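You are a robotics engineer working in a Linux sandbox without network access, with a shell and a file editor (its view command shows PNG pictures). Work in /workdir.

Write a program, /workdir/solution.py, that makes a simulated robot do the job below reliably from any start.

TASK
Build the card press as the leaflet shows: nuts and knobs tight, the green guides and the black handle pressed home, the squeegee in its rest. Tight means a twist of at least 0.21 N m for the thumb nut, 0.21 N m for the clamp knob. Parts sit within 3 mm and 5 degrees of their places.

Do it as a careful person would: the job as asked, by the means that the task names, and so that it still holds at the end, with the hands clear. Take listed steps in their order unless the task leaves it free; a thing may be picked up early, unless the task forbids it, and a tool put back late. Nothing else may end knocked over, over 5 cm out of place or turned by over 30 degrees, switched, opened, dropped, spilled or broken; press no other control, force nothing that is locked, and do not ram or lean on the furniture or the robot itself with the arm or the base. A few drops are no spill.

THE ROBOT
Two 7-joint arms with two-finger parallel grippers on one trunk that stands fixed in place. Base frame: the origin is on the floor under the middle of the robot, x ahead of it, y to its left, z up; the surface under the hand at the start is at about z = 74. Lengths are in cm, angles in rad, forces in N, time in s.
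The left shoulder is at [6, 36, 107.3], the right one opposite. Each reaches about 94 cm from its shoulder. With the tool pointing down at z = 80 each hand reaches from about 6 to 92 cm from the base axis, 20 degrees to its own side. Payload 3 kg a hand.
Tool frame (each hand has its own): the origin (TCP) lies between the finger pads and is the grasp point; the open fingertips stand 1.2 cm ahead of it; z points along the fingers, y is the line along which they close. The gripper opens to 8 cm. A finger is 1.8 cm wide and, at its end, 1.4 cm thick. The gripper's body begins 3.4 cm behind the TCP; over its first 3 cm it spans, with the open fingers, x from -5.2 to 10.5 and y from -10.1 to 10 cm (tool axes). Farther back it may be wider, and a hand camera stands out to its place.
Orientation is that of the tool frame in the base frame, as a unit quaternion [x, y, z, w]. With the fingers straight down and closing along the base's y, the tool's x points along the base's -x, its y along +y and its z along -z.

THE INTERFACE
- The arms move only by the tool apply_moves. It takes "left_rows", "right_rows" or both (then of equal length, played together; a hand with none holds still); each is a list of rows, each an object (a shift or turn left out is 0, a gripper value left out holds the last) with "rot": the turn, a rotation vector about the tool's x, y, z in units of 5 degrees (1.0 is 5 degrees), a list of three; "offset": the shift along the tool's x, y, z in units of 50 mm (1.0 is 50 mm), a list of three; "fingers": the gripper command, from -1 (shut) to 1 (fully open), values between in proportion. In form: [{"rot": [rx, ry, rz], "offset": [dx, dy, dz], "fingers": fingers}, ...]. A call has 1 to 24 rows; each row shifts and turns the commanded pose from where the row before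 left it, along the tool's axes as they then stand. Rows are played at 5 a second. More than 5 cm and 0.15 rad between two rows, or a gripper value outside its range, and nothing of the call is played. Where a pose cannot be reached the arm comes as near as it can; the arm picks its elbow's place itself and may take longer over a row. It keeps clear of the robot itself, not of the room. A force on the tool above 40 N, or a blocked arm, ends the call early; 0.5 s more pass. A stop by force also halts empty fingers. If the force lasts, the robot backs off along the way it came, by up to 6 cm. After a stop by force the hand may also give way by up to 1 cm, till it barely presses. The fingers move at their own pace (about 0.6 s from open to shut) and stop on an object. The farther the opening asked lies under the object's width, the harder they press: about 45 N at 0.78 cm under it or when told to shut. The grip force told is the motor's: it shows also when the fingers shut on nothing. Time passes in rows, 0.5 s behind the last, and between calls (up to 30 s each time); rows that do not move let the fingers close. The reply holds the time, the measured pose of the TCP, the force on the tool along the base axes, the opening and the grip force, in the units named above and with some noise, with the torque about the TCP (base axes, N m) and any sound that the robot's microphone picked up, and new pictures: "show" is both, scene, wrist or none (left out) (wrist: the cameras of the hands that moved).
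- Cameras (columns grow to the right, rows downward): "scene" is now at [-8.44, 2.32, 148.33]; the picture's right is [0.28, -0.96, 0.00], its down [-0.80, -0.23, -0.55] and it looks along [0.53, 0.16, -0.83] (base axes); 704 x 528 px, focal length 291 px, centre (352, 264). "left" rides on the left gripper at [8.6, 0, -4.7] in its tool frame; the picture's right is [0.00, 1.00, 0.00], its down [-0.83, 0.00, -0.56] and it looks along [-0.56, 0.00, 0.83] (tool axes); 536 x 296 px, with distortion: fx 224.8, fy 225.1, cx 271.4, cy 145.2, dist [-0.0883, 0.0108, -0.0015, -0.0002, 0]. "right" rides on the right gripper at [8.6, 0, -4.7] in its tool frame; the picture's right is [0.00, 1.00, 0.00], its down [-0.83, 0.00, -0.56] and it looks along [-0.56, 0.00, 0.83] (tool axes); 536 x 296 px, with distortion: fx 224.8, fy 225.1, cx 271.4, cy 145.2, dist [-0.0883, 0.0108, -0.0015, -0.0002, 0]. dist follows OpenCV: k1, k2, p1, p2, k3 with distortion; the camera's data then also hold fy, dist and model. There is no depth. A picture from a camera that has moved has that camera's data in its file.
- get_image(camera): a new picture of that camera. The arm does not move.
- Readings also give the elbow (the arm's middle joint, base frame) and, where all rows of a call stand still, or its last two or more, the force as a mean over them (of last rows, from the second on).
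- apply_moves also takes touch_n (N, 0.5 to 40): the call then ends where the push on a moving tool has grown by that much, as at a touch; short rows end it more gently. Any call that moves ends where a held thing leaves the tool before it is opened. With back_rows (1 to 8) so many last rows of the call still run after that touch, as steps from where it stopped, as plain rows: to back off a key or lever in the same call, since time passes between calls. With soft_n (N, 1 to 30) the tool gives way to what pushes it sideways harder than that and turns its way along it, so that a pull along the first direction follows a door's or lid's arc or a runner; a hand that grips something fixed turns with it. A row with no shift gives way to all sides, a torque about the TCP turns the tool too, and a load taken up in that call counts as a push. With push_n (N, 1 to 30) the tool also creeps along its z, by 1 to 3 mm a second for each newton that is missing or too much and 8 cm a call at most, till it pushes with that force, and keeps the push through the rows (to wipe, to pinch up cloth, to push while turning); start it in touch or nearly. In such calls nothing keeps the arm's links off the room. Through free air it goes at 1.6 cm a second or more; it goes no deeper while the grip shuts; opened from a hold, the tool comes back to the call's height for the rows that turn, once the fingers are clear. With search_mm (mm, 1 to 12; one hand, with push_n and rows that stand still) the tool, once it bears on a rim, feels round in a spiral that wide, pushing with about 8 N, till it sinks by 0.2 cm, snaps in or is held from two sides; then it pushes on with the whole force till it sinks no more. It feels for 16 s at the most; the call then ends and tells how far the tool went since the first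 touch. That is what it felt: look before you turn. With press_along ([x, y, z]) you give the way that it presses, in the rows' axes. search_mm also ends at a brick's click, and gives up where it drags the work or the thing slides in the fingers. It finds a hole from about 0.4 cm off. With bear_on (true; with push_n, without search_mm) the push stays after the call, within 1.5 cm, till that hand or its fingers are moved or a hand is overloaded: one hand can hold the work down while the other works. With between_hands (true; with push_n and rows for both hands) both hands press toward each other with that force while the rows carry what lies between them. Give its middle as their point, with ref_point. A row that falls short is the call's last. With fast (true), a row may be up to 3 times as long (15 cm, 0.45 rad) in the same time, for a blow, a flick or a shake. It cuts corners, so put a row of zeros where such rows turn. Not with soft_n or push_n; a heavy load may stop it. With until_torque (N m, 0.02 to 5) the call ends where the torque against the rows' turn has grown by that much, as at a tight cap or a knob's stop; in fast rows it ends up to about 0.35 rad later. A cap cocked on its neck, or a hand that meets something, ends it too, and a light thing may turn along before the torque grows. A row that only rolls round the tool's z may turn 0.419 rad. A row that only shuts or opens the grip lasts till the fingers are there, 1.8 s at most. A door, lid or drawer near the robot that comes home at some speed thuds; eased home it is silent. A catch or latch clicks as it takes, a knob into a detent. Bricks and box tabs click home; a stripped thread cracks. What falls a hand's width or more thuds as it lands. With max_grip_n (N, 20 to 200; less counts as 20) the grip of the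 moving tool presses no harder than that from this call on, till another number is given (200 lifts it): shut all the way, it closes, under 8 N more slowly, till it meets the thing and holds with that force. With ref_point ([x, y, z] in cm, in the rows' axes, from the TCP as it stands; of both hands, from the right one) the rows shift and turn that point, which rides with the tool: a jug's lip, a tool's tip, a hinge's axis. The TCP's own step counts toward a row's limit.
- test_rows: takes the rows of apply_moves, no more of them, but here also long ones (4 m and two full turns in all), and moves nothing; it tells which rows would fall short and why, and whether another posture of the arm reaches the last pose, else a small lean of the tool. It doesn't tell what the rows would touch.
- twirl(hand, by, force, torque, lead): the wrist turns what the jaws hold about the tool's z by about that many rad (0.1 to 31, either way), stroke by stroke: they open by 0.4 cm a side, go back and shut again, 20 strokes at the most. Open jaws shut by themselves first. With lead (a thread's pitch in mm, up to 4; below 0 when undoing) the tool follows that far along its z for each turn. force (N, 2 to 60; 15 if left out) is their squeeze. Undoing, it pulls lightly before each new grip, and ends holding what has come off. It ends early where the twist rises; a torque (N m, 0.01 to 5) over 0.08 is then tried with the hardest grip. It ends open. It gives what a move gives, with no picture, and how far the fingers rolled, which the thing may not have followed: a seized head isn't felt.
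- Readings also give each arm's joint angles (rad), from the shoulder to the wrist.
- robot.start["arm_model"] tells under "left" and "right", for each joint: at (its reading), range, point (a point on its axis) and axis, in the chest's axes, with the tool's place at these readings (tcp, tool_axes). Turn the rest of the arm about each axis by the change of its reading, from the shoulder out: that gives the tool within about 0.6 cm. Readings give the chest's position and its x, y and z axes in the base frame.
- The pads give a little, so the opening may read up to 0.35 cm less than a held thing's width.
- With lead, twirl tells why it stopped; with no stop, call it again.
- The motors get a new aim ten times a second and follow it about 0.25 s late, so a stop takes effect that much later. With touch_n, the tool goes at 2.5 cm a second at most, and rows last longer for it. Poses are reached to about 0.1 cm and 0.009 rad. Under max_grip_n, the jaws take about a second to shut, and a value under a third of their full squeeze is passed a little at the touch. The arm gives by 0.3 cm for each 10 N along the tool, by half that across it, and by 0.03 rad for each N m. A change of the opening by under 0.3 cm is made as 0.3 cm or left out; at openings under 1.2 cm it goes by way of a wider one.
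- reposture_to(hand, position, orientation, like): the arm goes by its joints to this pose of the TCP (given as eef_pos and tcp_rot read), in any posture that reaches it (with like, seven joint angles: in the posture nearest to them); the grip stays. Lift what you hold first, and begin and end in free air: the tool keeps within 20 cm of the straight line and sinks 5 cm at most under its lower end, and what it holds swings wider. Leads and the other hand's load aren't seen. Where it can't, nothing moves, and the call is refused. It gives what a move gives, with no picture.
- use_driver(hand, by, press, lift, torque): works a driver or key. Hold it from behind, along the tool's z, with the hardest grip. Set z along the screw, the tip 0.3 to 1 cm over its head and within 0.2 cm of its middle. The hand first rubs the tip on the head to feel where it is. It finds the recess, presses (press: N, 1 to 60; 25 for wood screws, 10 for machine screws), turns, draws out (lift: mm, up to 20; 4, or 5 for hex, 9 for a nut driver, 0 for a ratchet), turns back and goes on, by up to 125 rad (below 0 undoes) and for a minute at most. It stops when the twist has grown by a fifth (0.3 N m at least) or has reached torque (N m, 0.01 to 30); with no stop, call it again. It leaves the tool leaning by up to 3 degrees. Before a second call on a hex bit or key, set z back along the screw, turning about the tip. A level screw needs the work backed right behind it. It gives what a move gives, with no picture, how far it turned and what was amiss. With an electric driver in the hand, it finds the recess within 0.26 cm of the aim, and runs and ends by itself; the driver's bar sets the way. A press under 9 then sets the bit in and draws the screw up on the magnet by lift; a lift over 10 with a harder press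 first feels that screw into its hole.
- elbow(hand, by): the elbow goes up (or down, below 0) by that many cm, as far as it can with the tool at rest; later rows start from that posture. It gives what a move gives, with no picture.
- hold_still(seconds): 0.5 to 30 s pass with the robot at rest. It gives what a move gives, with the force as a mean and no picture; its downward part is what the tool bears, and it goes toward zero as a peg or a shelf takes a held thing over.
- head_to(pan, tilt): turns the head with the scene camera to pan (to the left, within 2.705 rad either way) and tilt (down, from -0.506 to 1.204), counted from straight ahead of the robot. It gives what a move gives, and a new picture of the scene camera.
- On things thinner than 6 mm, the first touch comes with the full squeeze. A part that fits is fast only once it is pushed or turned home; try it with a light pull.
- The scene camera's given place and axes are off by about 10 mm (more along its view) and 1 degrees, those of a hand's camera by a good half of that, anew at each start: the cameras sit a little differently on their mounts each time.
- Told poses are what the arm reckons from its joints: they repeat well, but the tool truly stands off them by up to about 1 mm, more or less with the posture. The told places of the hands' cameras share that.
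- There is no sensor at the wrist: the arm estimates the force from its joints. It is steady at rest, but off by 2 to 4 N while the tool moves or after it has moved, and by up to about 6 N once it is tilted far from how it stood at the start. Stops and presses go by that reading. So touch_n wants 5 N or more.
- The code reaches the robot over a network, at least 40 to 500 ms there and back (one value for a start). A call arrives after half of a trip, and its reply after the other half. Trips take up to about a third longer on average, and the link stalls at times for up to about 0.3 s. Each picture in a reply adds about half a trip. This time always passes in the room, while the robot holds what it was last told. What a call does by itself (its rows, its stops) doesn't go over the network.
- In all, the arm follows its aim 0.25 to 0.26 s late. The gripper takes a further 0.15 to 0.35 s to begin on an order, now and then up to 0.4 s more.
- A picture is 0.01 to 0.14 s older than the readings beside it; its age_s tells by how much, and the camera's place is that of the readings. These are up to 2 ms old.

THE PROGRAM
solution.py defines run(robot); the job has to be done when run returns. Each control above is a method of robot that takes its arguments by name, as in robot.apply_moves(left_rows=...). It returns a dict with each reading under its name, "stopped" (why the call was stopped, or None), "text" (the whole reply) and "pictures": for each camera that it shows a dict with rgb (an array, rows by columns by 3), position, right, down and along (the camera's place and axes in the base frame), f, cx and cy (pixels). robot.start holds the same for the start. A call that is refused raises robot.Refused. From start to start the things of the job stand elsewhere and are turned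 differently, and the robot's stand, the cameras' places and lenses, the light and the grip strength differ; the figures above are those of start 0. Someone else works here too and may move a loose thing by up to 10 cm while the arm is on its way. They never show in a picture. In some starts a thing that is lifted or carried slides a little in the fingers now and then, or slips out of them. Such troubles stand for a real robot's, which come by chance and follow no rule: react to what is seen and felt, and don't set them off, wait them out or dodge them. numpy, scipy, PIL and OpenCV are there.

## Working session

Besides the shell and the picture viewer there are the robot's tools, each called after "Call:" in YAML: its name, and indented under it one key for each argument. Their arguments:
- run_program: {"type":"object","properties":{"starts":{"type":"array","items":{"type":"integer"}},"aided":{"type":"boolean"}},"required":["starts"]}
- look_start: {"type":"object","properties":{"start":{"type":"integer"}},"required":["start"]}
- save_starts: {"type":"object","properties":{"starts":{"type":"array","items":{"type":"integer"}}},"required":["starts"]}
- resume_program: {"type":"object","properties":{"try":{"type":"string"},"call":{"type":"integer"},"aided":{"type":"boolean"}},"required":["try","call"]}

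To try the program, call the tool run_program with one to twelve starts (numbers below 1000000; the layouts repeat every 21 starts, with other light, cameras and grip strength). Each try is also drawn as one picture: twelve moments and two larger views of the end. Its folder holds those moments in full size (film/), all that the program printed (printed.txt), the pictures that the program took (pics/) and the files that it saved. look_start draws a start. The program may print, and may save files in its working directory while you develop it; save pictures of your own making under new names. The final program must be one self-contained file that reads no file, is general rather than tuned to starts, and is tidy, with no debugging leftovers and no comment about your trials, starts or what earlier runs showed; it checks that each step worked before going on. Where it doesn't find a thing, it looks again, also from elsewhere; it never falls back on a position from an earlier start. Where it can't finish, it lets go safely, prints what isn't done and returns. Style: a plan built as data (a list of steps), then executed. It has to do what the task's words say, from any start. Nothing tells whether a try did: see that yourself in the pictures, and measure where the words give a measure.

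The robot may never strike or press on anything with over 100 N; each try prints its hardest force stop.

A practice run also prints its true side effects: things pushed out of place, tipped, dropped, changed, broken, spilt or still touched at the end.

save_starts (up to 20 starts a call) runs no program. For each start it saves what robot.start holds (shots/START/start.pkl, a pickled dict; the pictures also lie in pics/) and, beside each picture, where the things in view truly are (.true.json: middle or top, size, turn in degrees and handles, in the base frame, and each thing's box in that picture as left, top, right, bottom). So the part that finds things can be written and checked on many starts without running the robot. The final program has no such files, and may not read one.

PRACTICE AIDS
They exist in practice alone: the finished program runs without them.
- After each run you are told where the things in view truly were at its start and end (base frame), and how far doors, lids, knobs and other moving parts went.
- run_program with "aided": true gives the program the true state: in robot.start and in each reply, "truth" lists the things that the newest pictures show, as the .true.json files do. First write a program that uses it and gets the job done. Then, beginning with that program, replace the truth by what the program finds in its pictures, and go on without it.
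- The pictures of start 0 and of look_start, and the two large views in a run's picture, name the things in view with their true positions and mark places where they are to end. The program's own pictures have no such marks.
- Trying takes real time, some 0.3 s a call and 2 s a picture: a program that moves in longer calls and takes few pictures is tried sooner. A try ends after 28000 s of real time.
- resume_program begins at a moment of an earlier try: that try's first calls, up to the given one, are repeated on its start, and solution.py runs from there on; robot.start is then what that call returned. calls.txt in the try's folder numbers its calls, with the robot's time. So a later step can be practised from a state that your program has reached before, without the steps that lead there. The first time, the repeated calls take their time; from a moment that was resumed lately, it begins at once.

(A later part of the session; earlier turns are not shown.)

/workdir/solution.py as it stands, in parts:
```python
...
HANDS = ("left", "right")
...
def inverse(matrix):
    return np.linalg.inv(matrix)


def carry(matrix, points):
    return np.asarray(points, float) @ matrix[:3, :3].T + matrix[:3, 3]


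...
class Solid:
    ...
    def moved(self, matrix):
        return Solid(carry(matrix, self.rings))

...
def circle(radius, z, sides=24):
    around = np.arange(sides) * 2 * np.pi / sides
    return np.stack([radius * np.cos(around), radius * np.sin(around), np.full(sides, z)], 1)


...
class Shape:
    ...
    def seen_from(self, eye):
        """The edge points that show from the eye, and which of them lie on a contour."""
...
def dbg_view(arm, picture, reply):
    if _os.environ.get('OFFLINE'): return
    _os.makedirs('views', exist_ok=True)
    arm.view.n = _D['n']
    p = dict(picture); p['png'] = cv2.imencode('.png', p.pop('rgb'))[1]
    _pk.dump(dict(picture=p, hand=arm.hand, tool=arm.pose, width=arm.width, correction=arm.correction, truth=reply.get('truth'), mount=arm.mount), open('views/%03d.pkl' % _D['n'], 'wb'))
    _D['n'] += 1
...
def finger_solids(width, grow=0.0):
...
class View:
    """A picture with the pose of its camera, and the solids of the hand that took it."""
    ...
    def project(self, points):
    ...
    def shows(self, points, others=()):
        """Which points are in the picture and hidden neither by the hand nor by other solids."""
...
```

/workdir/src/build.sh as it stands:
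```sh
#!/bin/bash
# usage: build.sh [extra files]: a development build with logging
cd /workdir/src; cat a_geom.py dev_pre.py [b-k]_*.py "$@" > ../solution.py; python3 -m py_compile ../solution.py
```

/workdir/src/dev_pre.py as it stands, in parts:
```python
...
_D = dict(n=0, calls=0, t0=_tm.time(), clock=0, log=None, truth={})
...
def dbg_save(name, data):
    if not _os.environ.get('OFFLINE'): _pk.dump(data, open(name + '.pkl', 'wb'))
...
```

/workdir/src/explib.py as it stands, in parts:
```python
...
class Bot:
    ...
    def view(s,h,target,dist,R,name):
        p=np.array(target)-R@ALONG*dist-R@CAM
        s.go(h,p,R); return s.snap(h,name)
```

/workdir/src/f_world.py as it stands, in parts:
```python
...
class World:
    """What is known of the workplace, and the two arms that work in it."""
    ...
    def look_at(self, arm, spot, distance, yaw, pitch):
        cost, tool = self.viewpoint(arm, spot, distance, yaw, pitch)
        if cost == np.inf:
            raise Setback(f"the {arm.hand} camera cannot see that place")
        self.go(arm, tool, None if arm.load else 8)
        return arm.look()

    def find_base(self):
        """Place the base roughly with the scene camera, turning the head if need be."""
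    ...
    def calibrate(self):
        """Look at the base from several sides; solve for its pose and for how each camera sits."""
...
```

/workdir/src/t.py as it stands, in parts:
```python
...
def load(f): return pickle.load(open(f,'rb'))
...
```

Call:
run_program:
  starts: [0,8]
  aided: true

```text
start 0: the program ran to its end; ended at 108 s after 66 calls; force stops 0; side effects: none; picture: runs/008_start0/film.png
truly, at the start (base frame, cm): bearing block middle [66.0, 12.5, 75.4], turned 0.0 degrees; bearing cover middle [51.4, -21.8, 75.0], turned 18.0 degrees; bearing block middle [51.5, -3.0, 75.9], turned -90.0 degrees; bearing cover middle [57.7, -19.7, 75.3], turned -13.0 degrees; hinge beam middle [41.5, 52.0, 77.1], turned -90.0 degrees; small screen middle [59.8, 60.8, 76.3], turned 119.0 degrees; clamp bar middle [61.0, -6.0, 75.3], turned -90.0 degrees; card squeegee middle [35.0, 52.0, 77.8], turned -90.0 degrees; thumb nut middle [50.8, 3.7, 75.6], turned 5.0 degrees; thumb nut middle [32.8, -0.1, 75.6], turned -38.0 degrees; clamp knob middle [37.5, -18.4, 75.8], turned 109.0 degrees; clamp knob middle [48.6, -8.7, 75.8], turned -62.0 degrees; screen guide middle [30.5, 23.3, 75.1], turned -154.0 degrees; screen guide middle [31.2, -22.6, 75.1], turned -159.0 degrees; screen guide middle [66.6, -5.5, 75.1], turned 129.0 degrees; screen guide middle [29.8, -14.5, 75.3], turned -176.0 degrees
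truly, at the end (base frame, cm): bearing block middle [66.0, 12.5, 75.4], turned 0.0 degrees; bearing cover middle [51.4, -21.8, 75.0], turned 18.0 degrees; bearing block middle [51.5, -3.0, 75.9], turned -90.0 degrees; bearing cover middle [57.7, -19.7, 75.3], turned -13.0 degrees; hinge beam middle [41.5, 52.0, 77.1], turned -90.0 degrees; small screen middle [59.8, 60.8, 76.3], turned 119.0 degrees; clamp bar middle [61.0, -6.0, 75.3], turned -90.0 degrees; card squeegee middle [35.0, 52.0, 77.8], turned -90.0 degrees; thumb nut middle [50.8, 3.7, 75.6], turned 5.0 degrees; thumb nut middle [32.8, -0.1, 75.6], turned -38.0 degrees; clamp knob middle [37.5, -18.4, 75.8], turned 109.0 degrees; clamp knob middle [48.6, -8.7, 75.8], turned -62.0 degrees; screen guide middle [30.5, 23.3, 75.1], turned -154.0 degrees; screen guide middle [31.2, -22.6, 75.1], turned -159.0 degrees; screen guide middle [66.6, -5.5, 75.1], turned 129.0 degrees; screen guide middle [29.8, -14.5, 75.3], turned -176.0 degrees
real 65.30102276802063 Sun Jan  3 08:28:48 2027

start 8: the program ran to its end; ended at 105 s after 64 calls; force stops 0; side effects: none; picture: runs/008_start8/film.png
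truly, at the start (base frame, cm): bearing block middle [71.5, 3.0, 75.9], turned -90.0 degrees; bearing cover middle [51.9, -14.9, 75.3], turned -143.0 degrees; bearing block middle [90.8, -10.0, 75.0], turned 71.0 degrees; bearing cover middle [64.2, -18.0, 75.3], turned 109.0 degrees; hinge beam middle [64.5, 52.8, 77.1], turned 81.0 degrees; small screen middle [82.6, 58.1, 76.3], turned -38.0 degrees; clamp bar middle [81.0, -6.0, 75.3], turned -90.0 degrees; card squeegee middle [52.1, 49.5, 77.6], turned 84.0 degrees; thumb nut middle [76.0, -1.8, 75.6], turned 178.0 degrees; thumb nut middle [63.0, -0.5, 75.6], turned -90.0 degrees; clamp knob middle [74.6, -26.5, 74.9], turned -56.0 degrees; clamp knob middle [68.9, -24.9, 74.9], turned -147.0 degrees; screen guide middle [62.5, 4.7, 76.0], turned -84.0 degrees; screen guide middle [69.5, -4.2, 76.0], turned 120.0 degrees; screen guide middle [60.7, -11.8, 76.0], turned -155.0 degrees; screen guide middle [55.3, -24.7, 75.1], turned -138.0 degrees
truly, at the end (base frame, cm): bearing block middle [71.5, 3.0, 75.9], turned -90.0 degrees; bearing cover middle [51.9, -14.9, 75.3], turned -143.0 degrees; bearing block middle [90.8, -10.0, 75.0], turned 71.0 degrees; bearing cover middle [64.2, -18.0, 75.3], turned 109.0 degrees; hinge beam middle [64.5, 52.8, 77.1], turned 81.0 degrees; small screen middle [82.6, 58.1, 76.3], turned -38.0 degrees; clamp bar middle [81.0, -6.0, 75.3], turned -90.0 degrees; card squeegee middle [52.1, 49.5, 77.6], turned 84.0 degrees; thumb nut middle [76.0, -1.8, 75.6], turned 178.0 degrees; thumb nut middle [63.0, -0.5, 75.6], turned -90.0 degrees; clamp knob middle [74.6, -26.5, 74.9], turned -56.0 degrees; clamp knob middle [68.9, -24.9, 74.9], turned -147.0 degrees; screen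 guide middle [62.5, 4.7, 76.0], turned -84.0 degrees; screen guide middle [69.5, -4.2, 76.0], turned 120.0 degrees; screen guide middle [60.7, -11.8, 76.0], turned -155.0 degrees; screen guide middle [55.3, -24.7, 75.1], turned -138.0 degrees
real 62.090532064437866 Sun Jan  3 08:28:45 2027
```

```bash
cd /workdir; cut -c1-230 runs/008_start0/log.txt; grep -E "calibrated|before|after|rough" runs/008_start8/log.txt
```

```text
[0 0 0] rough base 0.83 [47.  23.  76.9] tilt 0.0/0 yaw 0.0
[1 3 2]     r 12   [ 39.94 -58.04 103.99] e [-0.04 -0.05 -0.01] [ 0. -0.  0.] F [1. 0. 0.] T [-0.07  0.04 -0.12] w 8.01 0
[2 5 3]     l 6 {'width': 8}  [37.5  22.8  94.46] e [ 0.05 -0.07  0.01] [ 0.  -0.1  0.1] F [-0. -1.  1.] T [ 0.25 -0.06  0.  ] w 8.01 0
[3 6 4]     l 1  v2 [37.48 22.8  94.43] e [ 0.03 -0.07 -0.03] [ 0.  0. -0.] F [-0. -1.  1.] T [ 0.23 -0.06  0.02] w 8.01 0
[4 8 5]     l 8 {'width': 8}  [40.38 22.27 89.87] e [-0.01 -0.04  0.  ] [-0.1 -0.1  0. ] F [-1.  0.  2.] T [ 0.14 -0.4   0.19] w 8.01 0
[5 9 5]     l 1  v3 [40.4  22.27 89.89] e [ 0.01 -0.04  0.02] [-0.1 -0.2 -0.1] F [-1.  0.  2.] T [ 0.15 -0.37  0.18] w 8.01 0
[6 12 7]     l 8 {'width': 8}  [45.53 22.84 90.41] e [ 0.03 -0.03  0.02] [-0.1  0.3  0. ] F [-2.  0.  1.] T [-0.06 -0.16  0.29] w 8.01 0
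[7 12 7]     l 1  v4 [45.52 22.81 90.42] e [ 0.01 -0.06  0.02] [-0.1  0.1  0.1] F [-2.  0.  1.] T [-0.08 -0.19  0.29] w 8.01 0
[8 16 9]     l 13 {'width': 8}  [37.71 28.97 87.08] e [ 0.04 -0.07 -0.01] [ 0.1 -0.   0. ] F [-0. -1.  0.] T [ 0.19 -0.02  0.2 ] w 8.01 0
[9 17 10]     l 1  v5 [37.75 28.98 87.06] e [ 0.08 -0.05 -0.02] [0.  0.1 0. ] F [-0. -1.  0.] T [ 0.18 -0.03  0.21] w 8.01 0
[10 19 11]     l 9 {'width': 8}  [41.54 19.34 88.48] e [ 0.03 -0.05  0.08] [ 0.1 -0.4 -0.1] F [-2.  0.  1.] T [-0.2  -0.02  0.11] w 8.01 0
[11 20 12]     l 1  v6 [41.54 19.34 88.48] e [ 0.04 -0.04  0.08] [ 0.  -0.3 -0.1] F [-2.  0.  1.] T [-0.18 -0.03  0.13] w 8.01 0
[12 23 13]     l 10 {'width': 8}  [42.94 25.37 89.59] e [ 0.01 -0.13  0.08] [-0.1 -0.  -0.3] F [-1.  1. -0.] T [-0.15 -0.13  0.09] w 8.01 0
[13 24 14]     l 1  v7 [42.96 25.36 89.57] e [ 0.03 -0.13  0.06] [ 0.  -0.1 -0.2] F [-1.  1. -0.] T [-0.13 -0.11  0.06] w 8.01 0
[14 28 16]     l 19   [ 40.02  73.93 104.08] e [ 0.04 -0.08  0.08] [-0.3  0.1  0. ] F [-1. -0.  1.] T [-0.01 -0.01 -0.01] w 8.01 0
[15 33 18]     r 20 {'width': 8}  [37.28 23.   94.39] e [ 0.02 -0.01 -0.05] [-0.1 -0.  -0. ] F [ 2. -0. -0.] T [-0.11 -0.06 -0.05] w 8.01 0
[16 34 19]     r 1  v8 [37.28 22.98 94.36] e [ 0.02 -0.04 -0.08] [-0.  0.  0.] F [ 2. -0. -0.] T [-0.12 -0.09 -0.05] w 8.01 0
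[17 36 20]     r 8 {'width': 8}  [40.22 23.7  89.75] e [ 0.06 -0.02 -0.14] [-0.3  0.1  0.1] F [ 0.  0. -1.] T [ 0.01 -0.05  0.12] w 8.01 0
[18 37 21]     r 1  v9 [40.19 23.71 89.8 ] e [ 0.04 -0.01 -0.09] [-0.2  0.1  0.1] F [ 0.  0. -1.] T [ 0.04 -0.04  0.12] w 8.01 0
[19 39 22]     r 8 {'width': 8}  [45.27 23.01 90.45] e [-0.06 -0.01 -0.03] [0.1 0.  0.1] F [ 1. -1.  1.] T [ 0.1  -0.37 -0.22] w 8.01 0
[20 40 23]     r 1  v10 [45.31 22.99 90.45] e [-0.02 -0.03 -0.03] [ 0.2 -0.  -0.1] F [ 1. -1.  1.] T [ 0.13 -0.37 -0.23] w 8.01 0
[21 43 24]     r 10 {'width': 8}  [34.83 18.65 86.96] e [-0.06 -0.1  -0.04] [ 0.2 -0.   0.1] F [ 2.  1. -0.] T [-0.17  0.08 -0.13] w 8.01 0
[22 43 25]     r 1  v11 [34.86 18.66 86.94] e [-0.03 -0.09 -0.06] [ 0.1  0.1 -0.1] F [ 2.  1. -0.] T [-0.2   0.06 -0.11] w 8.01 0
[23 46 26]     r 9 {'width': 8}  [41.24 24.37 88.88] e [ 0.03 -0.01 -0.03] [ 0.1  0.1 -0.2] F [ 0. -2. -0.] T [-0.01 -0.18  0.13] w 8.01 0
[24 47 27]     r 1  v12 [41.23 24.38 88.86] e [ 0.01  0.   -0.05] [ 0.1 -0.1 -0.2] F [ 1. -2. -0.] T [ 0.05 -0.14  0.14] w 8.01 0
[25 49 28]     r 9 {'width': 8}  [43.15 20.38 89.52] e [ 0.01 -0.03  0.02] [ 0.1 -0.  -0.2] F [ 2.  0. -1.] T [ 0.03 -0.09 -0.14] w 8.01 0
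[26 51 29]     r elbow {'by': 20}  [43.12 20.42 89.5 ] e [-0.02  0.01  0.  ] [ 0.1 -0.  -0.1] F [ 0.  0. -1.] T [ 0.02 -0.21 -0.2 ] w 8.01 0 right hand out of reach, approached as far as the arm can: row 1
[27 51 30]     r 1  v13 [43.11 20.41 89.45] e [-0.01 -0.01 -0.05] [-0.1 -0.1 -0.1] F [ 1. -0. -1.] T [ 0.02 -0.2  -0.17] w 8.01 0
[27 51 30] calibrated [48.47 23.01 76.88] tilt 0.0/-79 yaw -0.0 [4, 4, 4, 3, 4, 4, 4, 4, 4, 3, 4, 4] [0.81, 0.73, 0.72, 0.75, 0.75, 0.76, 0.77, 0.69, 0.69, 0.62, 0.71, 0.69] [-0.02 -0.3  -1.34  0.05  0.44 -0.33] [ 0.34 -0.49 -0.31
[28 56 32]     r 19 {'width': 8}  [39.82 12.72 98.43] e [ 0.03 -0.02  0.  ] [ 0.1  0.  -0.1] F [ 0. -1.  2.] T [ 0.12 -0.28 -0.11] w 8.01 0
[29 57 33]     r 1  v14 [39.83 12.72 98.42] e [ 0.04 -0.03 -0.  ] [ 0.1 -0.   0. ] F [ 0. -1.  1.] T [ 0.13 -0.24 -0.13] w 8.01 0
[30 60 34]     r 7 {'width': 8}  [59.83 10.68 98.35] e [ 0.04 -0.05 -0.08] [0.1 0.  0.1] F [ 1.  0. -0.] T [ 0.11 -0.1  -0.23] w 8.01 0
[31 60 35]     r 1  v15 [59.81 10.71 98.38] e [ 0.02 -0.02 -0.04] [ 0.1 -0.   0. ] F [ 1. -0. -1.] T [ 0.16 -0.09 -0.23] w 8.01 0
[32 62 36]     r 6 {'width': 8}  [59.8  -5.29 98.44] e [ 0.02 -0.02  0.02] [ 0.2  0.  -0. ] F [ 0. -1.  0.] T [ 0.18 -0.14 -0.11] w 8.01 0
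[33 63 36]     r 1  v16 [59.82 -5.27 98.43] e [ 0.04 -0.    0.01] [ 0.1 -0.   0. ] F [ 0. -1.  0.] T [ 0.18 -0.15 -0.12] w 8.01 0
[34 65 37]     r 6 {'width': 8}  [ 59.82 -21.28  98.47] e [ 0.06 -0.01  0.05] [ 0.2  0.  -0. ] F [1. 1. 0.] T [-0.06 -0.19 -0.17] w 8.01 0
[35 66 38]     r 1  v17 [ 59.83 -21.23  98.45] e [0.07 0.03 0.02] [0.1 0.  0. ] F [1. 1. 0.] T [-0.04 -0.18 -0.19] w 8.01 0
[36 68 39]     r 7 {'width': 8}  [ 39.81 -21.23  98.43] e [0.05 0.02 0.01] [ 0.1 -0.1  0.1] F [ 1. -0. -1.] T [ 0.26 -0.13 -0.15] w 8.01 0
[37 69 40]     r 1  v18 [ 39.84 -21.23  98.42] e [ 0.08  0.02 -0.  ] [0.1 0.  0. ] F [ 1. -0. -1.] T [ 0.28 -0.13 -0.17] w 8.01 0
[38 71 41]     r 6 {'width': 8}  [39.75 -4.2  98.45] e [-0.02  0.05  0.02] [-0.1  0.   0. ] F [ 1. -1. -1.] T [ 0.11 -0.12 -0.14] w 8.01 0
[39 72 42]     r 1  v19 [39.78 -4.24 98.46] e [0.   0.01 0.04] [-0.   0.1 -0. ] F [ 1. -1. -1.] T [ 0.11 -0.08 -0.16] w 8.01 0
[40 74 43]     l 6 {'width': 8}  [39.85 60.55 97.35] e [ 0.05 -0.11  0.1 ] [0.2 0.  0.1] F [-2.  1.  1.] T [ 0.17 -0.12  0.41] w 8.01 0
[41 74 44]     l 1  v20 [39.87 60.55 97.29] e [ 0.06 -0.11  0.04] [ 0.2 -0.   0.1] F [-2.  1.  0.] T [-0.07 -0.17  0.27] w 8.01 0
[42 76 45]     l 7 {'width': 8}  [59.85 58.52 97.31] e [ 0.05 -0.13  0.05] [0.2 0.  0.1] F [-4.  2. -1.] T [-0.4  -0.27  0.35] w 8.01 0
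[43 77 46]     l 1  v21 [59.84 58.55 97.32] e [ 0.04 -0.1   0.07] [ 0.1 -0.   0.2] F [-4.  2. -1.] T [-0.37 -0.33  0.32] w 8.01 0
[44 81 47]     r 14   [ 40.01 -58.   104.03] e [ 0.03 -0.01  0.05] [ 0.1  0.2 -0. ] F [ 0. -0. -1.] T [ 0.11 -0.01 -0.11] w 8.01 0
[45 83 48]     l 7 {'width': 8}  [61.81 36.49 97.37] e [ 0.03 -0.15  0.11] [0.2 0.  0.1] F [-2.  1.  0.] T [-0.01  0.05  0.37] w 8.01 0
[46 84 49]     l 1  v22 [61.8  36.57 97.37] e [ 0.01 -0.07  0.12] [ 0.1 -0.   0.2] F [-2.  0.  1.] T [0.06 0.02 0.39] w 8.01 0
[47 86 50]     l 7 {'width': 8}  [39.82 40.5  97.3 ] e [ 0.04 -0.16  0.05] [ 0.2 -0.1  0.2] F [-1.  0.  2.] T [-0.15 -0.13  0.17] w 8.01 0
[48 87 51]     l 1  v23 [39.84 40.51 97.31] e [ 0.06 -0.14  0.06] [ 0.1 -0.   0.1] F [-1.  0.  1.] T [-0.22 -0.18  0.14] w 8.01 0
[49 89 52]     l 7   [50.11 29.81 92.06] e [ 0.11 -0.19  0.06] [-0.2  0.2 -0. ] F [-2.  1.  1.] T [-0.17 -0.13  0.22] w 8.01 0
[50 90 53]     l 1  v24 [50.08 29.85 92.06] e [ 0.08 -0.15  0.06] [-0.2  0.   0.1] F [-2.  1.  1.] T [-0.15 -0.12  0.23] w 8.01 0
[50 90 53] before [-0.14 -0.09 -0.06  0.19 -0.06 -0.07]
[51 90 54]     l 2   [50.12 29.86 92.07] e [ 0.12 -0.14  0.07] [ 0.   0.1 -0.1] F [-1.  1.  2.] T [-0.08  0.19  0.18] w 8.01 0
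[52 91 55]     l 1  v25 [50.14 29.85 92.11] e [ 0.14 -0.15  0.11] [ 0.1  0.1 -0.1] F [-1.  1.  2.] T [-0.08  0.21  0.18] w 8.01 0
[52 91 55] after [-0.2  -0.06 -0.11  0.    0.11  0.07]
[53 92 55]     l 2   [50.08 29.86 92.1 ] e [ 0.08 -0.14  0.1 ] [ 0.1 -0.  -0.1] F [0. 2. 0.] T [-0.18  0.    0.02] w 8.01 0
[54 93 56]     l 1  v26 [50.08 29.86 92.12] e [ 0.08 -0.14  0.12] [ 0.1 -0.  -0.1] F [0. 2. 0.] T [-0.21 -0.02  0.  ] w 8.01 0
[54 93 56] after [-0.14 -0.08 -0.12 -0.11  0.05  0.12]
[55 95 57]     l 7   [45.11  9.85 90.06] e [ 0.11 -0.15  0.06] [ 0.3 -0.  -0. ] F [-1.  1.  1.] T [-0.04 -0.09  0.27] w 8.01 0
[56 96 58]     l 1  v27 [45.12  9.87 90.06] e [ 0.12 -0.13  0.06] [0.2 0.  0. ] F [-2.  1.  1.] T [-0.1  -0.12  0.22] w 8.01 0
[56 96 58] before [-0.16  0.07 -0.06 -0.03  0.19 -0.04]
[57 97 58]     l 2   [45.09  9.84 90.14] e [ 0.09 -0.16  0.14] [ 0.1 -0.1  0.1] F [-1. -1.  0.] T [ 0.13 -0.05  0.19] w 8.01 0
[58 98 59]     l 1  v28 [45.09  9.86 90.14] e [ 0.09 -0.14  0.14] [0.2 0.  0.1] F [-1. -1.  0.] T [ 0.16 -0.05  0.18] w 8.01 0
[58 98 59] after [-0.17  0.04 -0.14 -0.04  0.17 -0.15]
[59 99 60]     l 2   [45.06  9.89 90.15] e [ 0.06 -0.11  0.15] [0.2 0.  0.2] F [-0. -0.  0.] T [ 0.07 -0.12  0.3 ] w 8.01 0
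[60 100 61]     l 1  v29 [45.09  9.91 90.13] e [ 0.09 -0.09  0.13] [0.2 0.  0.2] F [-0. -1. -0.] T [-0.04 -0.09  0.21] w 8.01 0
[60 100 61] after [-0.12  0.05 -0.13 -0.01  0.17 -0.2 ]
[61 103 62]     l 13   [55.05 19.9  90.14] e [ 0.05 -0.1   0.14] [-0.1  0.2  0.3] F [-3. -2.  0.] T [ 0.11 -0.4   0.19] w 8.01 0
[62 104 63]     l 1  v30 [55.04 19.9  90.12] e [ 0.04 -0.1   0.12] [-0.1  0.2  0.2] F [-3. -2.  0.] T [ 0.12 -0.41  0.19] w 8.01 0
[62 104 63] before [-0.02 -0.1  -0.12  0.08  0.17 -0.16]
[63 105 63]     l 2   [55.1  19.95 90.12] e [ 0.1  -0.05  0.12] [-0.1  0.1  0.1] F [-2. -0.  0.] T [-0.02 -0.08  0.09] w 8.01 0
[64 106 64]     l 1  v31 [55.08 19.92 90.1 ] e [ 0.08 -0.08  0.1 ] [-0.1  0.1  0.1] F [-2.  0.  0.] T [ 0.06 -0.05  0.06] w 8.01 0
[64 106 64] after [-0.06 -0.09 -0.1   0.04  0.07 -0.06]
[65 107 65]     l 2   [55.07 19.92 90.17] e [ 0.07 -0.08  0.17] [-0.2 -0.1  0. ] F [0. 1. 1.] T [-0.14  0.07  0.17] w 8.01 0
[66 108 65]     l 1  v32 [55.05 19.95 90.17] e [ 0.05 -0.05  0.17] [-0.2 -0.1  0. ] F [0. 0. 1.] T [-0.13  0.07  0.17] w 8.01 0
[66 108 65] after [-0.04 -0.06 -0.17  0.18 -0.03 -0.02]
[0 0 0] rough base 0.72 [66.5 24.5 76.9] tilt 0.0/0 yaw -3.0
[25 45 27] calibrated [68.49 23.05 76.9 ] tilt 0.0/96 yaw 0.2 [4, 4, 4, 3, 4, 4, 4, 4, 4, 3, 4, 4] [0.7, 0.73, 0.72, 0.53, 0.75, 0.68, 0.64, 0.55, 0.59, 0.55, 0.65, 0.54] [ 0.08  0.41 -1.41  0.54 -0.01 -0.33] [-0.07 -0.1  -0.32 -0.43  0.45 -0.01]
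[48 85 50] before [ 0.02 -0.01  0.02  0.14  0.14 -0.12]
[50 87 51] after [0.02 0.03 0.01 0.05 0.16 0.01]
[52 89 53] after [ 0.04  0.03  0.01 -0.22  0.1   0.09]
[54 92 54] before [ 0.   -0.02  0.06 -0.18  0.07 -0.  ]
[56 94 56] after [-0.03  0.01  0.03 -0.18  0.03 -0.04]
[58 96 57] after [-0.01 -0.04 -0.01 -0.22 -0.11 -0.02]
[60 100 60] before [ 0.01 -0.02  0.04 -0.04 -0.1  -0.16]
[62 102 61] after [ 0.07  0.02 -0.01 -0.05  0.22 -0.21]
[64 104 62] after [ 0.05  0.02 -0.04 -0.09  0.19 -0.21]
```

View /workdir/runs/008_start0/film.png

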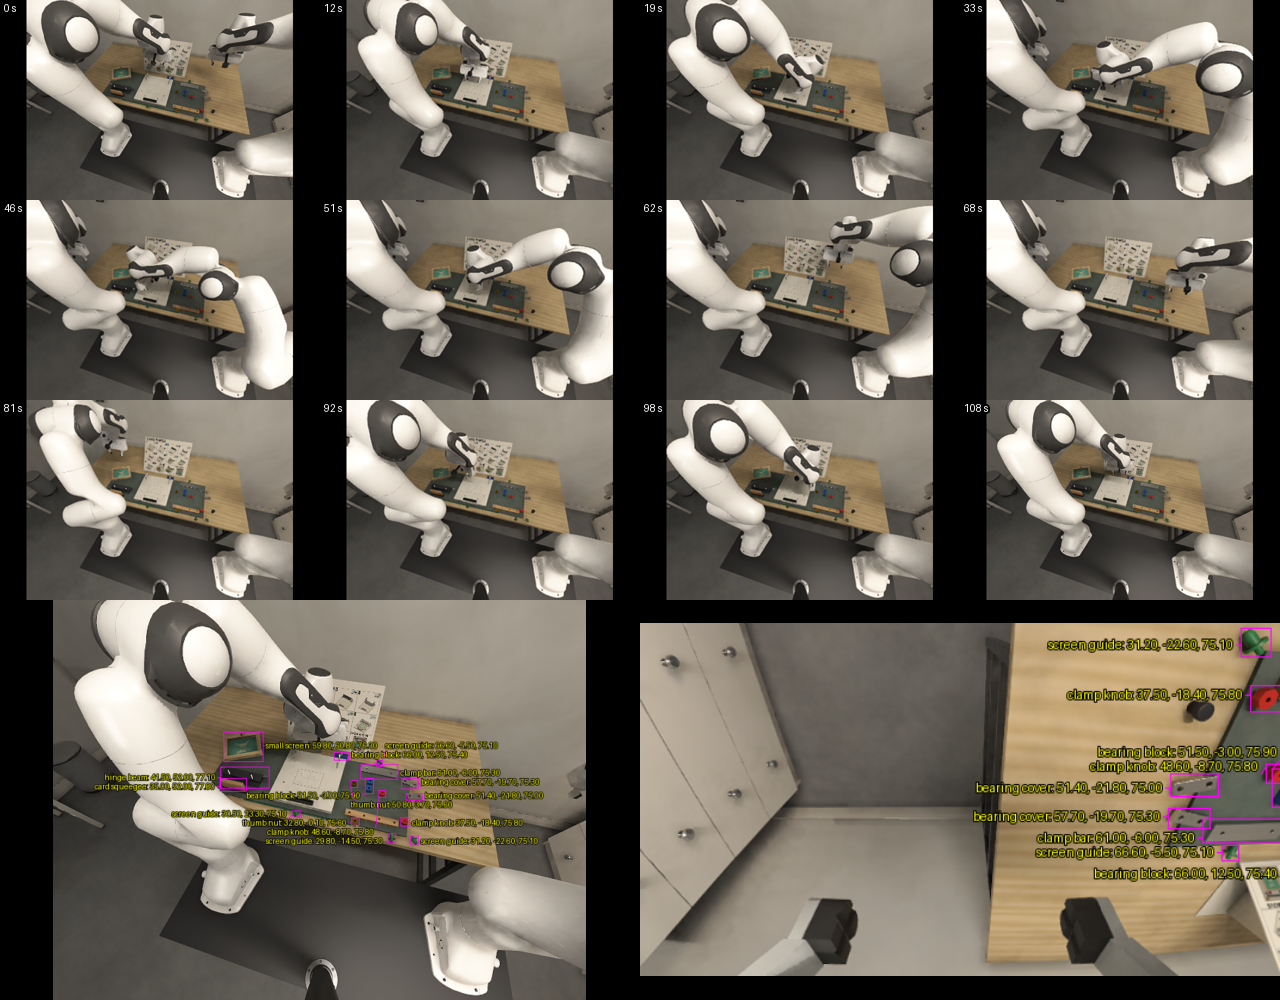

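```bash
cd /workdir; cat src/t.py src/meas.py | head -110; cat > src/off.py <<'EOF'
import os, sys, pickle, glob, json
os.environ['OFFLINE']='1'
sys.path.insert(0,'/workdir')
from solution import *
def loadview(run, n, corr=None):
    d = pickle.load(open('/workdir/runs/%s/views/%03d.pkl' % (run, n), 'rb'))
    p = dict(d['picture']); p['rgb'] = cv2.imdecode(p['png'], 1)
    c = d['correction'] if corr is None else corr[HANDS.index(d['hand'])]
    v = View(p, c, [s.moved(d['tool']) for s in finger_solids(d['width'], 0.15)])
    v.raw = p['rgb']; v.tool = d['tool']; v.hand = d['hand']; v.truth = d['truth']; v.n = n; v.width = d['width']; v.mount = d['mount']
    return v
def loadrun(run):
    base, corr = pickle.load(open('/workdir/runs/%s/base.pkl' % run, 'rb'))[:2]
    n = len(glob.glob('/workdir/runs/%s/views/*.pkl' % run))
    return base, corr, [loadview(run, k, corr) for k in range(n)]
def grid(ims, cols, name=None):
    h = max(i.shape[0] for i in ims); w = max(i.shape[1] for i in ims)
    rows = -(-len(ims) // cols); out = np.zeros((rows * h, cols * w, 3), np.uint8)
    for k, i in enumerate(ims):
        i = np.clip(i, 0, 255).astype(np.uint8)
        if i.ndim == 2: i = np.dstack([i] * 3)
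        out[k // cols * h:k // cols * h + i.shape[0], k % cols * w:k % cols * w + i.shape[1]] = i
    if name: cv2.imwrite('/workdir/v/%s.png' % name, out[..., ::-1])
    return out
def tag(im, text, at=(3, 14), col=(255, 255, 0)):
    im = np.ascontiguousarray(np.clip(im, 0, 255).astype(np.uint8))
    cv2.putText(im, str(text), at, 0, 0.45, (0, 0, 0), 3); cv2.putText(im, str(text), at, 0, 0.45, col, 1); return im
def draw(im, view, shape, at, s=1, col=(255, 0, 255), origin=(0, 0)):
    index, _ = shape.seen_from(carry(inverse(at), view.eye))
    pts = carry(at, shape.points[index]); pts = pts[view.shows(pts)] if len(pts) else pts
    for x, y in (view.project(pts) - origin + 0.5) * s:
        cv2.circle(im, (int(x), int(y)), 0 if s < 3 else 1, col, -1)
    return im
def crop(view, shape, at, size=200, col=(255, 0, 255), more=()):
    px = view.project(carry(at, shape.corners)); c = (px.min(0) + px.max(0)) / 2; r = int(max((px.max(0) - px.min(0)).max() * 0.7, 12))
    o = c.astype(int) - r; s = size / (2 * r)
    im = cv2.warpAffine(view.raw, np.array([[s, 0, (0.5 - o[0]) * s - .5], [0, s, (0.5 - o[1]) * s - .5]]), (size, size), flags=cv2.INTER_CUBIC)
    for sh, a, cl in [(shape, at, col), *more]: draw(im, view, sh, a, s, cl, o)
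    return im
EOF
cd src; python3 -c "
from off import *
base,corr,V=loadrun('008_start0')
grid([tag(v.raw,v.n) for v in [V[2],V[5]]+V[14:24]],3,'a')
print(V[14].truth[:2])
"
```

```text
import numpy as np,cv2,pickle,glob,json,os
def ray(p,uv):
    uv=np.atleast_2d(np.array(uv,float))
    K=np.array([[p['f'],0,p['cx']],[0,p.get('fy',p['f']),p['cy']],[0,0,1]])
    n=cv2.undistortPoints(uv[:,None],K,np.array(p.get('dist',np.zeros(5)),float))[:,0]
    d=n[:,:1]*p['right']+n[:,1:]*p['down']+p['along']
    return d/np.linalg.norm(d,axis=1,keepdims=True)
def onz(p,uv,z):
    d=ray(p,uv); return p['position']+d*((z-p['position'][2])/d[:,2:])
def proj(p,P):
    P=np.asarray(P,float)-p['position']
    z=P@p['along']; x=P@p['right']/z; y=P@p['down']/z
    k1,k2,p1,p2,k3=p.get('dist',np.zeros(5))
    r2=x*x+y*y; g=1+k1*r2+k2*r2*r2
    xd=x*g+2*p1*x*y+p2*(r2+2*x*x); yd=y*g+p1*(r2+2*y*y)+2*p2*x*y
    return np.stack([xd*p['f']+p['cx'],yd*p.get('fy',p['f'])+p['cy']],-1)
def tri(obs):
    A=np.zeros((3,3));b=np.zeros(3)
    for p,uv in obs:
        d=ray(p,uv)[0];M=np.eye(3)-np.outer(d,d);A+=M;b+=M@p['position']
    return np.linalg.solve(A,b)
def load(f): return pickle.load(open(f,'rb'))
def warp(p,P):
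    uv=proj(p,P).astype('f4'); return cv2.remap(p['rgb'],uv[...,0],uv[...,1],cv2.INTER_CUBIC)
def ortho(p,x0,x1,y0,y1,z,res):
    X,Y=np.meshgrid(np.arange(x1,x0,-res),np.arange(y1,y0,-res),indexing='ij')
    return warp(p,np.stack([X,Y,np.full_like(X,z)],-1))
def save(f,im): cv2.imwrite(f,np.ascontiguousarray(im[...,::-1]))
def sheet(ims,cols,f=None):
    h=max(i.shape[0] for i in ims);w=max(i.shape[1] for i in ims)
    rows=(len(ims)+cols-1)//cols
    o=np.zeros((rows*h,cols*w,3),'u1')
    for k,i in enumerate(ims): o[k//cols*h:k//cols*h+i.shape[0],k%cols*w:k%cols*w+i.shape[1]]=i
    if f: save(f,o)
    return o
def up(im,k): return cv2.resize(im,None,fx=k,fy=k,interpolation=cv2.INTER_CUBIC)
def label(im,s):
    im=np.ascontiguousarray(im); cv2.putText(im,s,(4,16),0,.5,(255,255,0),1); return im
def L(n,D='../runs/005_start0/'):
    from cal0 import corr
    return corr(load(D+n+'.pkl'),np.load('cal0.npy' if '005' in D else 'cal1.npy')[0 if n[:3] in('bas','lft') else 1])
def plane(p,o,u,v,nu,nv,res,lab=''):
    """picture on the plane o + a*u (right) + b*v (up), with cm ticks"""
    o,u,v=map(lambda a:np.array(a,float),(o,u,v))
    B,A=np.meshgrid(np.arange(nv,0,-res),np.arange(0,nu,res),indexing='ij')
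    im=warp(p,o+A[...,None]*u+B[...,None]*v).copy()
    for a in range(int(nu)+1):
        for b in range(int(nv)+1):
            cv2.circle(im,(int(round(a/res)),int(round((nv-b)/res))),1,(255,0,255),-1)
    st=1 if res<.03 else 2 if res<.06 else 5
    for a in range(0,int(nu),st): cv2.putText(im,'%g'%((o+a*u)@abs(u)),(int(a/res)-7,im.shape[0]-4),0,.35,(0,255,255),1)
    for b in range(0,int(nv),st): cv2.putText(im,'%g'%((o+b*v)@abs(v)),(2,int((nv-b)/res)+4),0,.35,(0,255,255),1)
    return label(im,lab)
exec(open('a_geom.py').read());exec(open('c_view.py').read())
from t import L,sheet,up,label,load,save
import glob,os
np.set_printoptions(precision=3,suppress=True,linewidth=200)
def overlay(view,shape,at,k=None,pad=12,size=320,others=(),lab=''):
    t=Trace(view,shape,at,1.5,others)
    px=view.project(carry(at,shape.corners))
    lo=np.clip(px.min(0)-pad,0,view.size-10).astype(int);hi=np.clip(px.max(0)+pad,lo+8,view.size).astype(int)
    k=k or size/max(hi-lo)
    im=up(np.clip(255*(view.rgb[lo[1]:hi[1],lo[0]:hi[0]]/255)**.7,0,255).astype('u1'),k)
    for p,s in zip(view.project(carry(at,t.points)),t.support/(t.extent+1e-9)):
        q=((p-lo+.5)*k-.5)*16
        cv2.circle(im,(int(q[0]),int(q[1])),12,(0,255,255) if s>.5 else (255,0,255),-1,cv2.LINE_AA,4)
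    return label(im,lab)
def measure(make,par,at,names,free=[1]*6,out=None,size=320):
    views=[View(L(n)) if isinstance(n,str) else n for n in names]; keys=list(par); x=np.array([par[k] for k in keys],float)+.00123
    mk=lambda x: make(**dict(zip(keys,x)))
    for reach in (5,4,3,3,2,2,1.5,1.5,1.5):
        sh=mk(x); tr=[Trace(v,sh,at,reach) for v in views]
        def misses(s):
            e=1e-3; s2=mk(x+s[6:]*e) if s[6:].any() else sh
            pts=sh.points+(s2.points-sh.points)/e if len(s2.points)==len(sh.points) else sh.points
            for t in tr: t.points=pts[t.index]
            return np.concatenate([t.misses(nudged(at,s[:6])) for t in tr])
        s=robust_step(misses,np.concatenate([t.weights for t in tr]),.6*reach,np.zeros(6+len(x)),np.r_[np.array(free)*[1,1,1,10,10,10]+1e-6,np.full(len(x),.01 if reach>3 else .1)])
        at=nudged(at,s[:6]);x=x+s[6:]
    print(make.__name__,dict(zip(keys,x.round(3).tolist())),at[:3,3],turn_vector(at),'tilt',angle(at[:3,2],Z).round(1),'score',round(edge_score(mk(x),at,views),2))
    if out is not None: out+=[overlay(v,mk(x),at,size=size) for v in views[:3]]
if __name__=='__main__':
    o=[]
    P=lambda *a:[f'part{i:02d}' for i in a]
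    def nut(r,h,hr): return Shape([lathed([(-h/2,r),(h/2,r)])],[rim([0,0,h/2],hr)])
    measure(nut,dict(r=1.4,h=1.5,hr=.4),pose([50.8,3.7,75.6]),P(0,1,2,4),out=o)
    def knob(r,h,hr): return Shape([lathed([(-h/2,r),(h/2,r)],sides=7)],[rim([0,0,h/2],hr)])
    measure(knob,dict(r=1.4,h=1.8,hr=.33),pose([48.6,-8.7,75.8],turn(Z*-62)),P(6,7,8),out=o)
    def block(l,w,h,n,d,hx,hr): return Shape([box((-l,l),(-w,w),(-h,h-d)),box((-l,-n),(-w,w),(h-d,h)),box((n,l),(-w,w),(h-d,h))],[rim([s*hx,0,h],hr) for s in(-1,1)])
    measure(block,dict(l=3.2,w=1.2,h=1,n=.55,d=1.1,hx=2,hr=.43),pose([51.5,-3,75.9]),P(3,4,7),out=o)
    def plate(l,w,h,hx,hy,hr): return Shape([box((-l,l),(-w,w),(-h,h))],[rim([s*hx,hy,h],hr) for s in(-1,1)])
    measure(plate,dict(l=3.2,w=1.2,h=.45,hx=2,hy=0,hr=.43),pose([57.7,-19.7,75.3],turn(Z*77)),P(12,13,14),out=o)
    measure(plate,dict(l=8,w=2,h=.45,hx=5.5,hy=0,hr=.38),pose([61,-6,75.3],turn(Z*90)),P(9,10,11)+['base02'],out=o)
    def guide(fr,ft,hr,h1,h2,tr,sr,s1,s2,er): return Shape([lathed([(0,fr),(ft,fr)]),lathed([(ft,hr),(h1,hr),(h2,tr)]),lathed([(-s2,er),(-s1,sr),(0,sr)])])
    gp=dict(fr=1.3,ft=.35,hr=.63,h1=1.4,h2=2,tr=.45,sr=.4,s1=1.1,s2=1.3,er=.3)
    measure(guide,gp,pose([31.4,-22.4,75.3],swing(Z,[-.65,-.65,-.41])),P(18,19,20),out=o)
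    measure(guide,gp,pose([29.6,-14.6,75],swing(Z,[.72,.2,.67])),P(21,22,23),out=o)
    def handle(r0,h0,r1,h1,r2,h2,r3): return Shape([lathed([(0,r0),(h0,r0)]),lathed([(h0,r1),(h1,r2),(h2-.15,r2),(h2,r3)])])
    from t import tri
    c=tri([(L(n),[535-170-u/1.7,295-58-v/1.7]) for n,u,v in [('part15',1142-969,737-612),('part16',1463-1292,737-612),('part17',1788-1615,755-612)]]);print(c)
    measure(handle,dict(r0=.85,h0=1.6,r1=1,h1=1.9,r2=1.2,h2=c[2]-74,r3=1.05),pose([c[0],c[1],74]),P(15,16,17,18),[1,1,0,0,0,0],out=o)
    sheet(o,6,'../v/a.png')
[{'name': 'bearing block', 'centre': [66.0, 12.5, 75.4], 'size': [2.4, 6.4, 2.0], 'yaw': 0.0, 'tilt': 29, 'foot_top_z': [74.0, 76.9]}, {'name': 'bearing cover', 'centre': [51.4, -21.8, 75.0], 'size': [2.4, 6.4, 0.9], 'yaw': 18.0, 'tilt': 10, 'foot_top_z': [74.0, 76.1]}]
```

View /workdir/v/a.png

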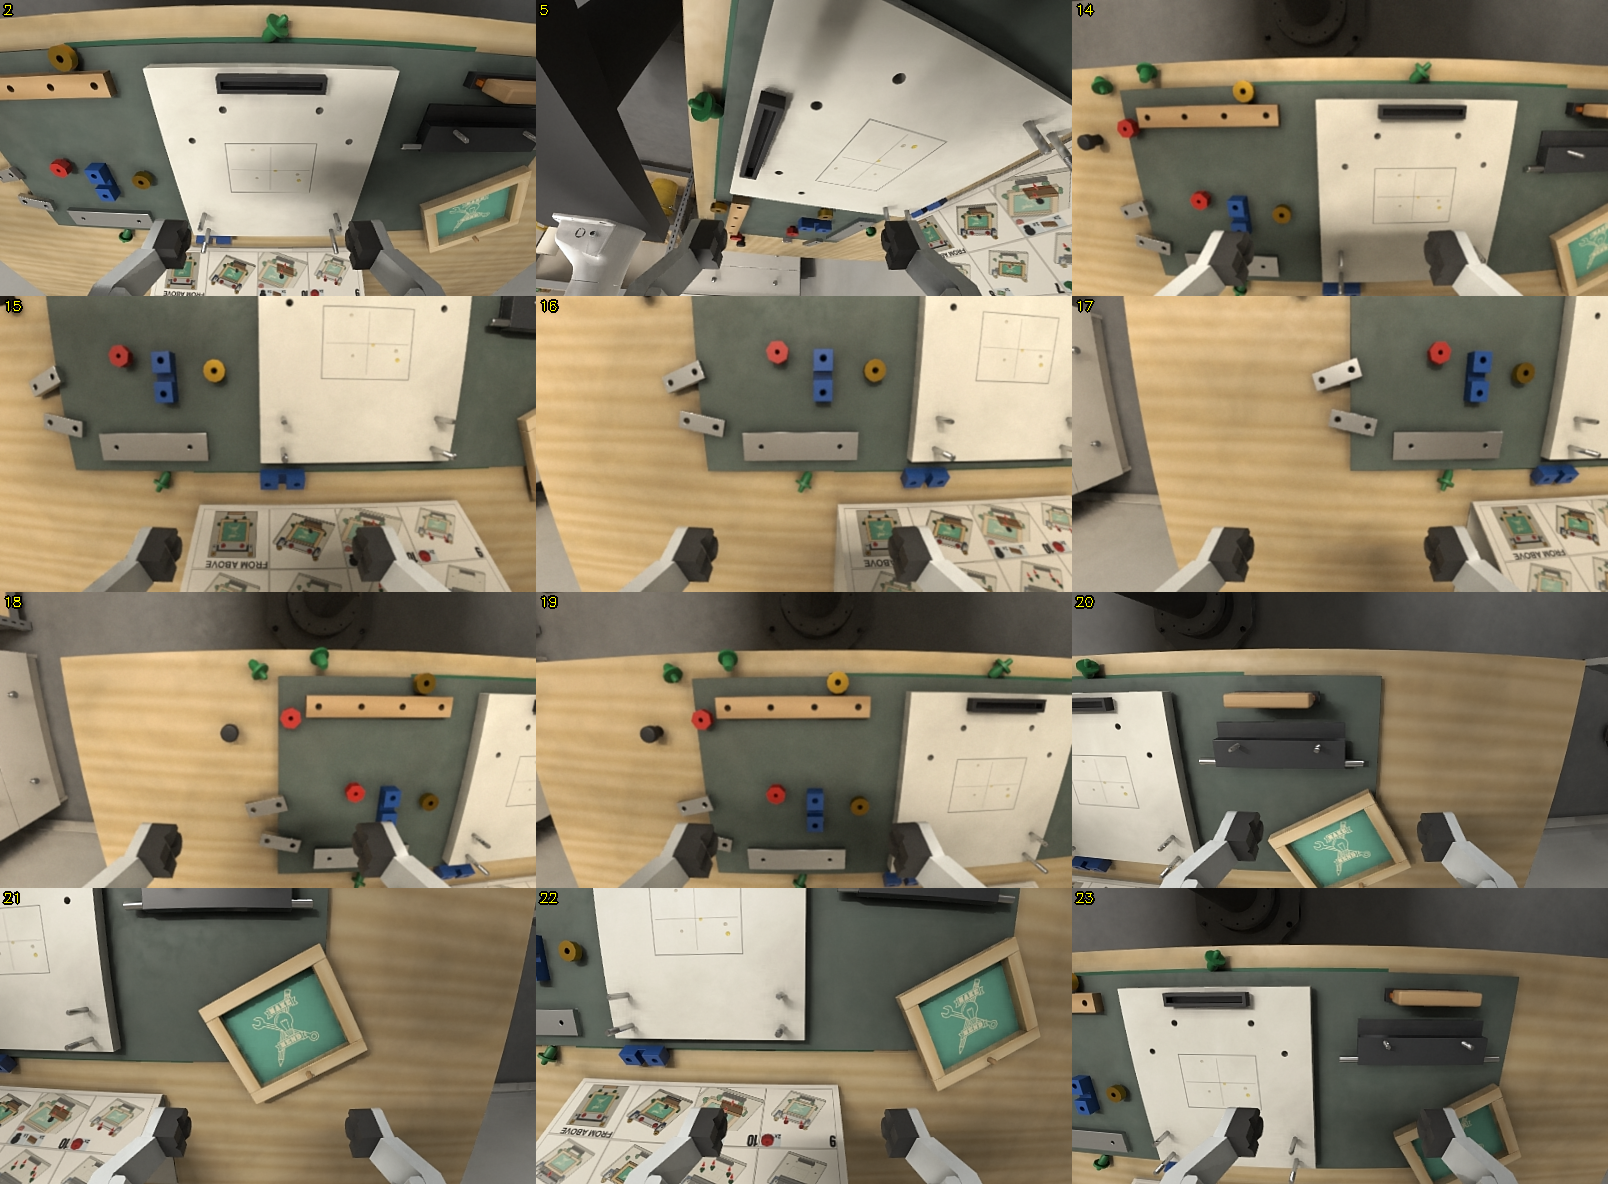

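```bash
cd /workdir/src; cat > x_data.py <<'EOF'

def run(robot):
    w = World(robot); w.find_base(); w.calibrate()
    dbg_save('base', (w.base, [a.correction for a in w.arms]))
    L, R = w.arms
    for arm, ys in ((R, (-10, -26, -42)), (L, (42, 26, 10))):
        for k, y in enumerate(ys):
            for x in (-11, 3, 17)[::1 - 2 * (k % 2)]:
                w.look_at(arm, carry(w.base, [x, y, -2]), 27, 0, 20)
    print('real', round(_tm.time() - _D['t0']))
EOF
./build.sh x_data.py
```

```text
(no output)
```

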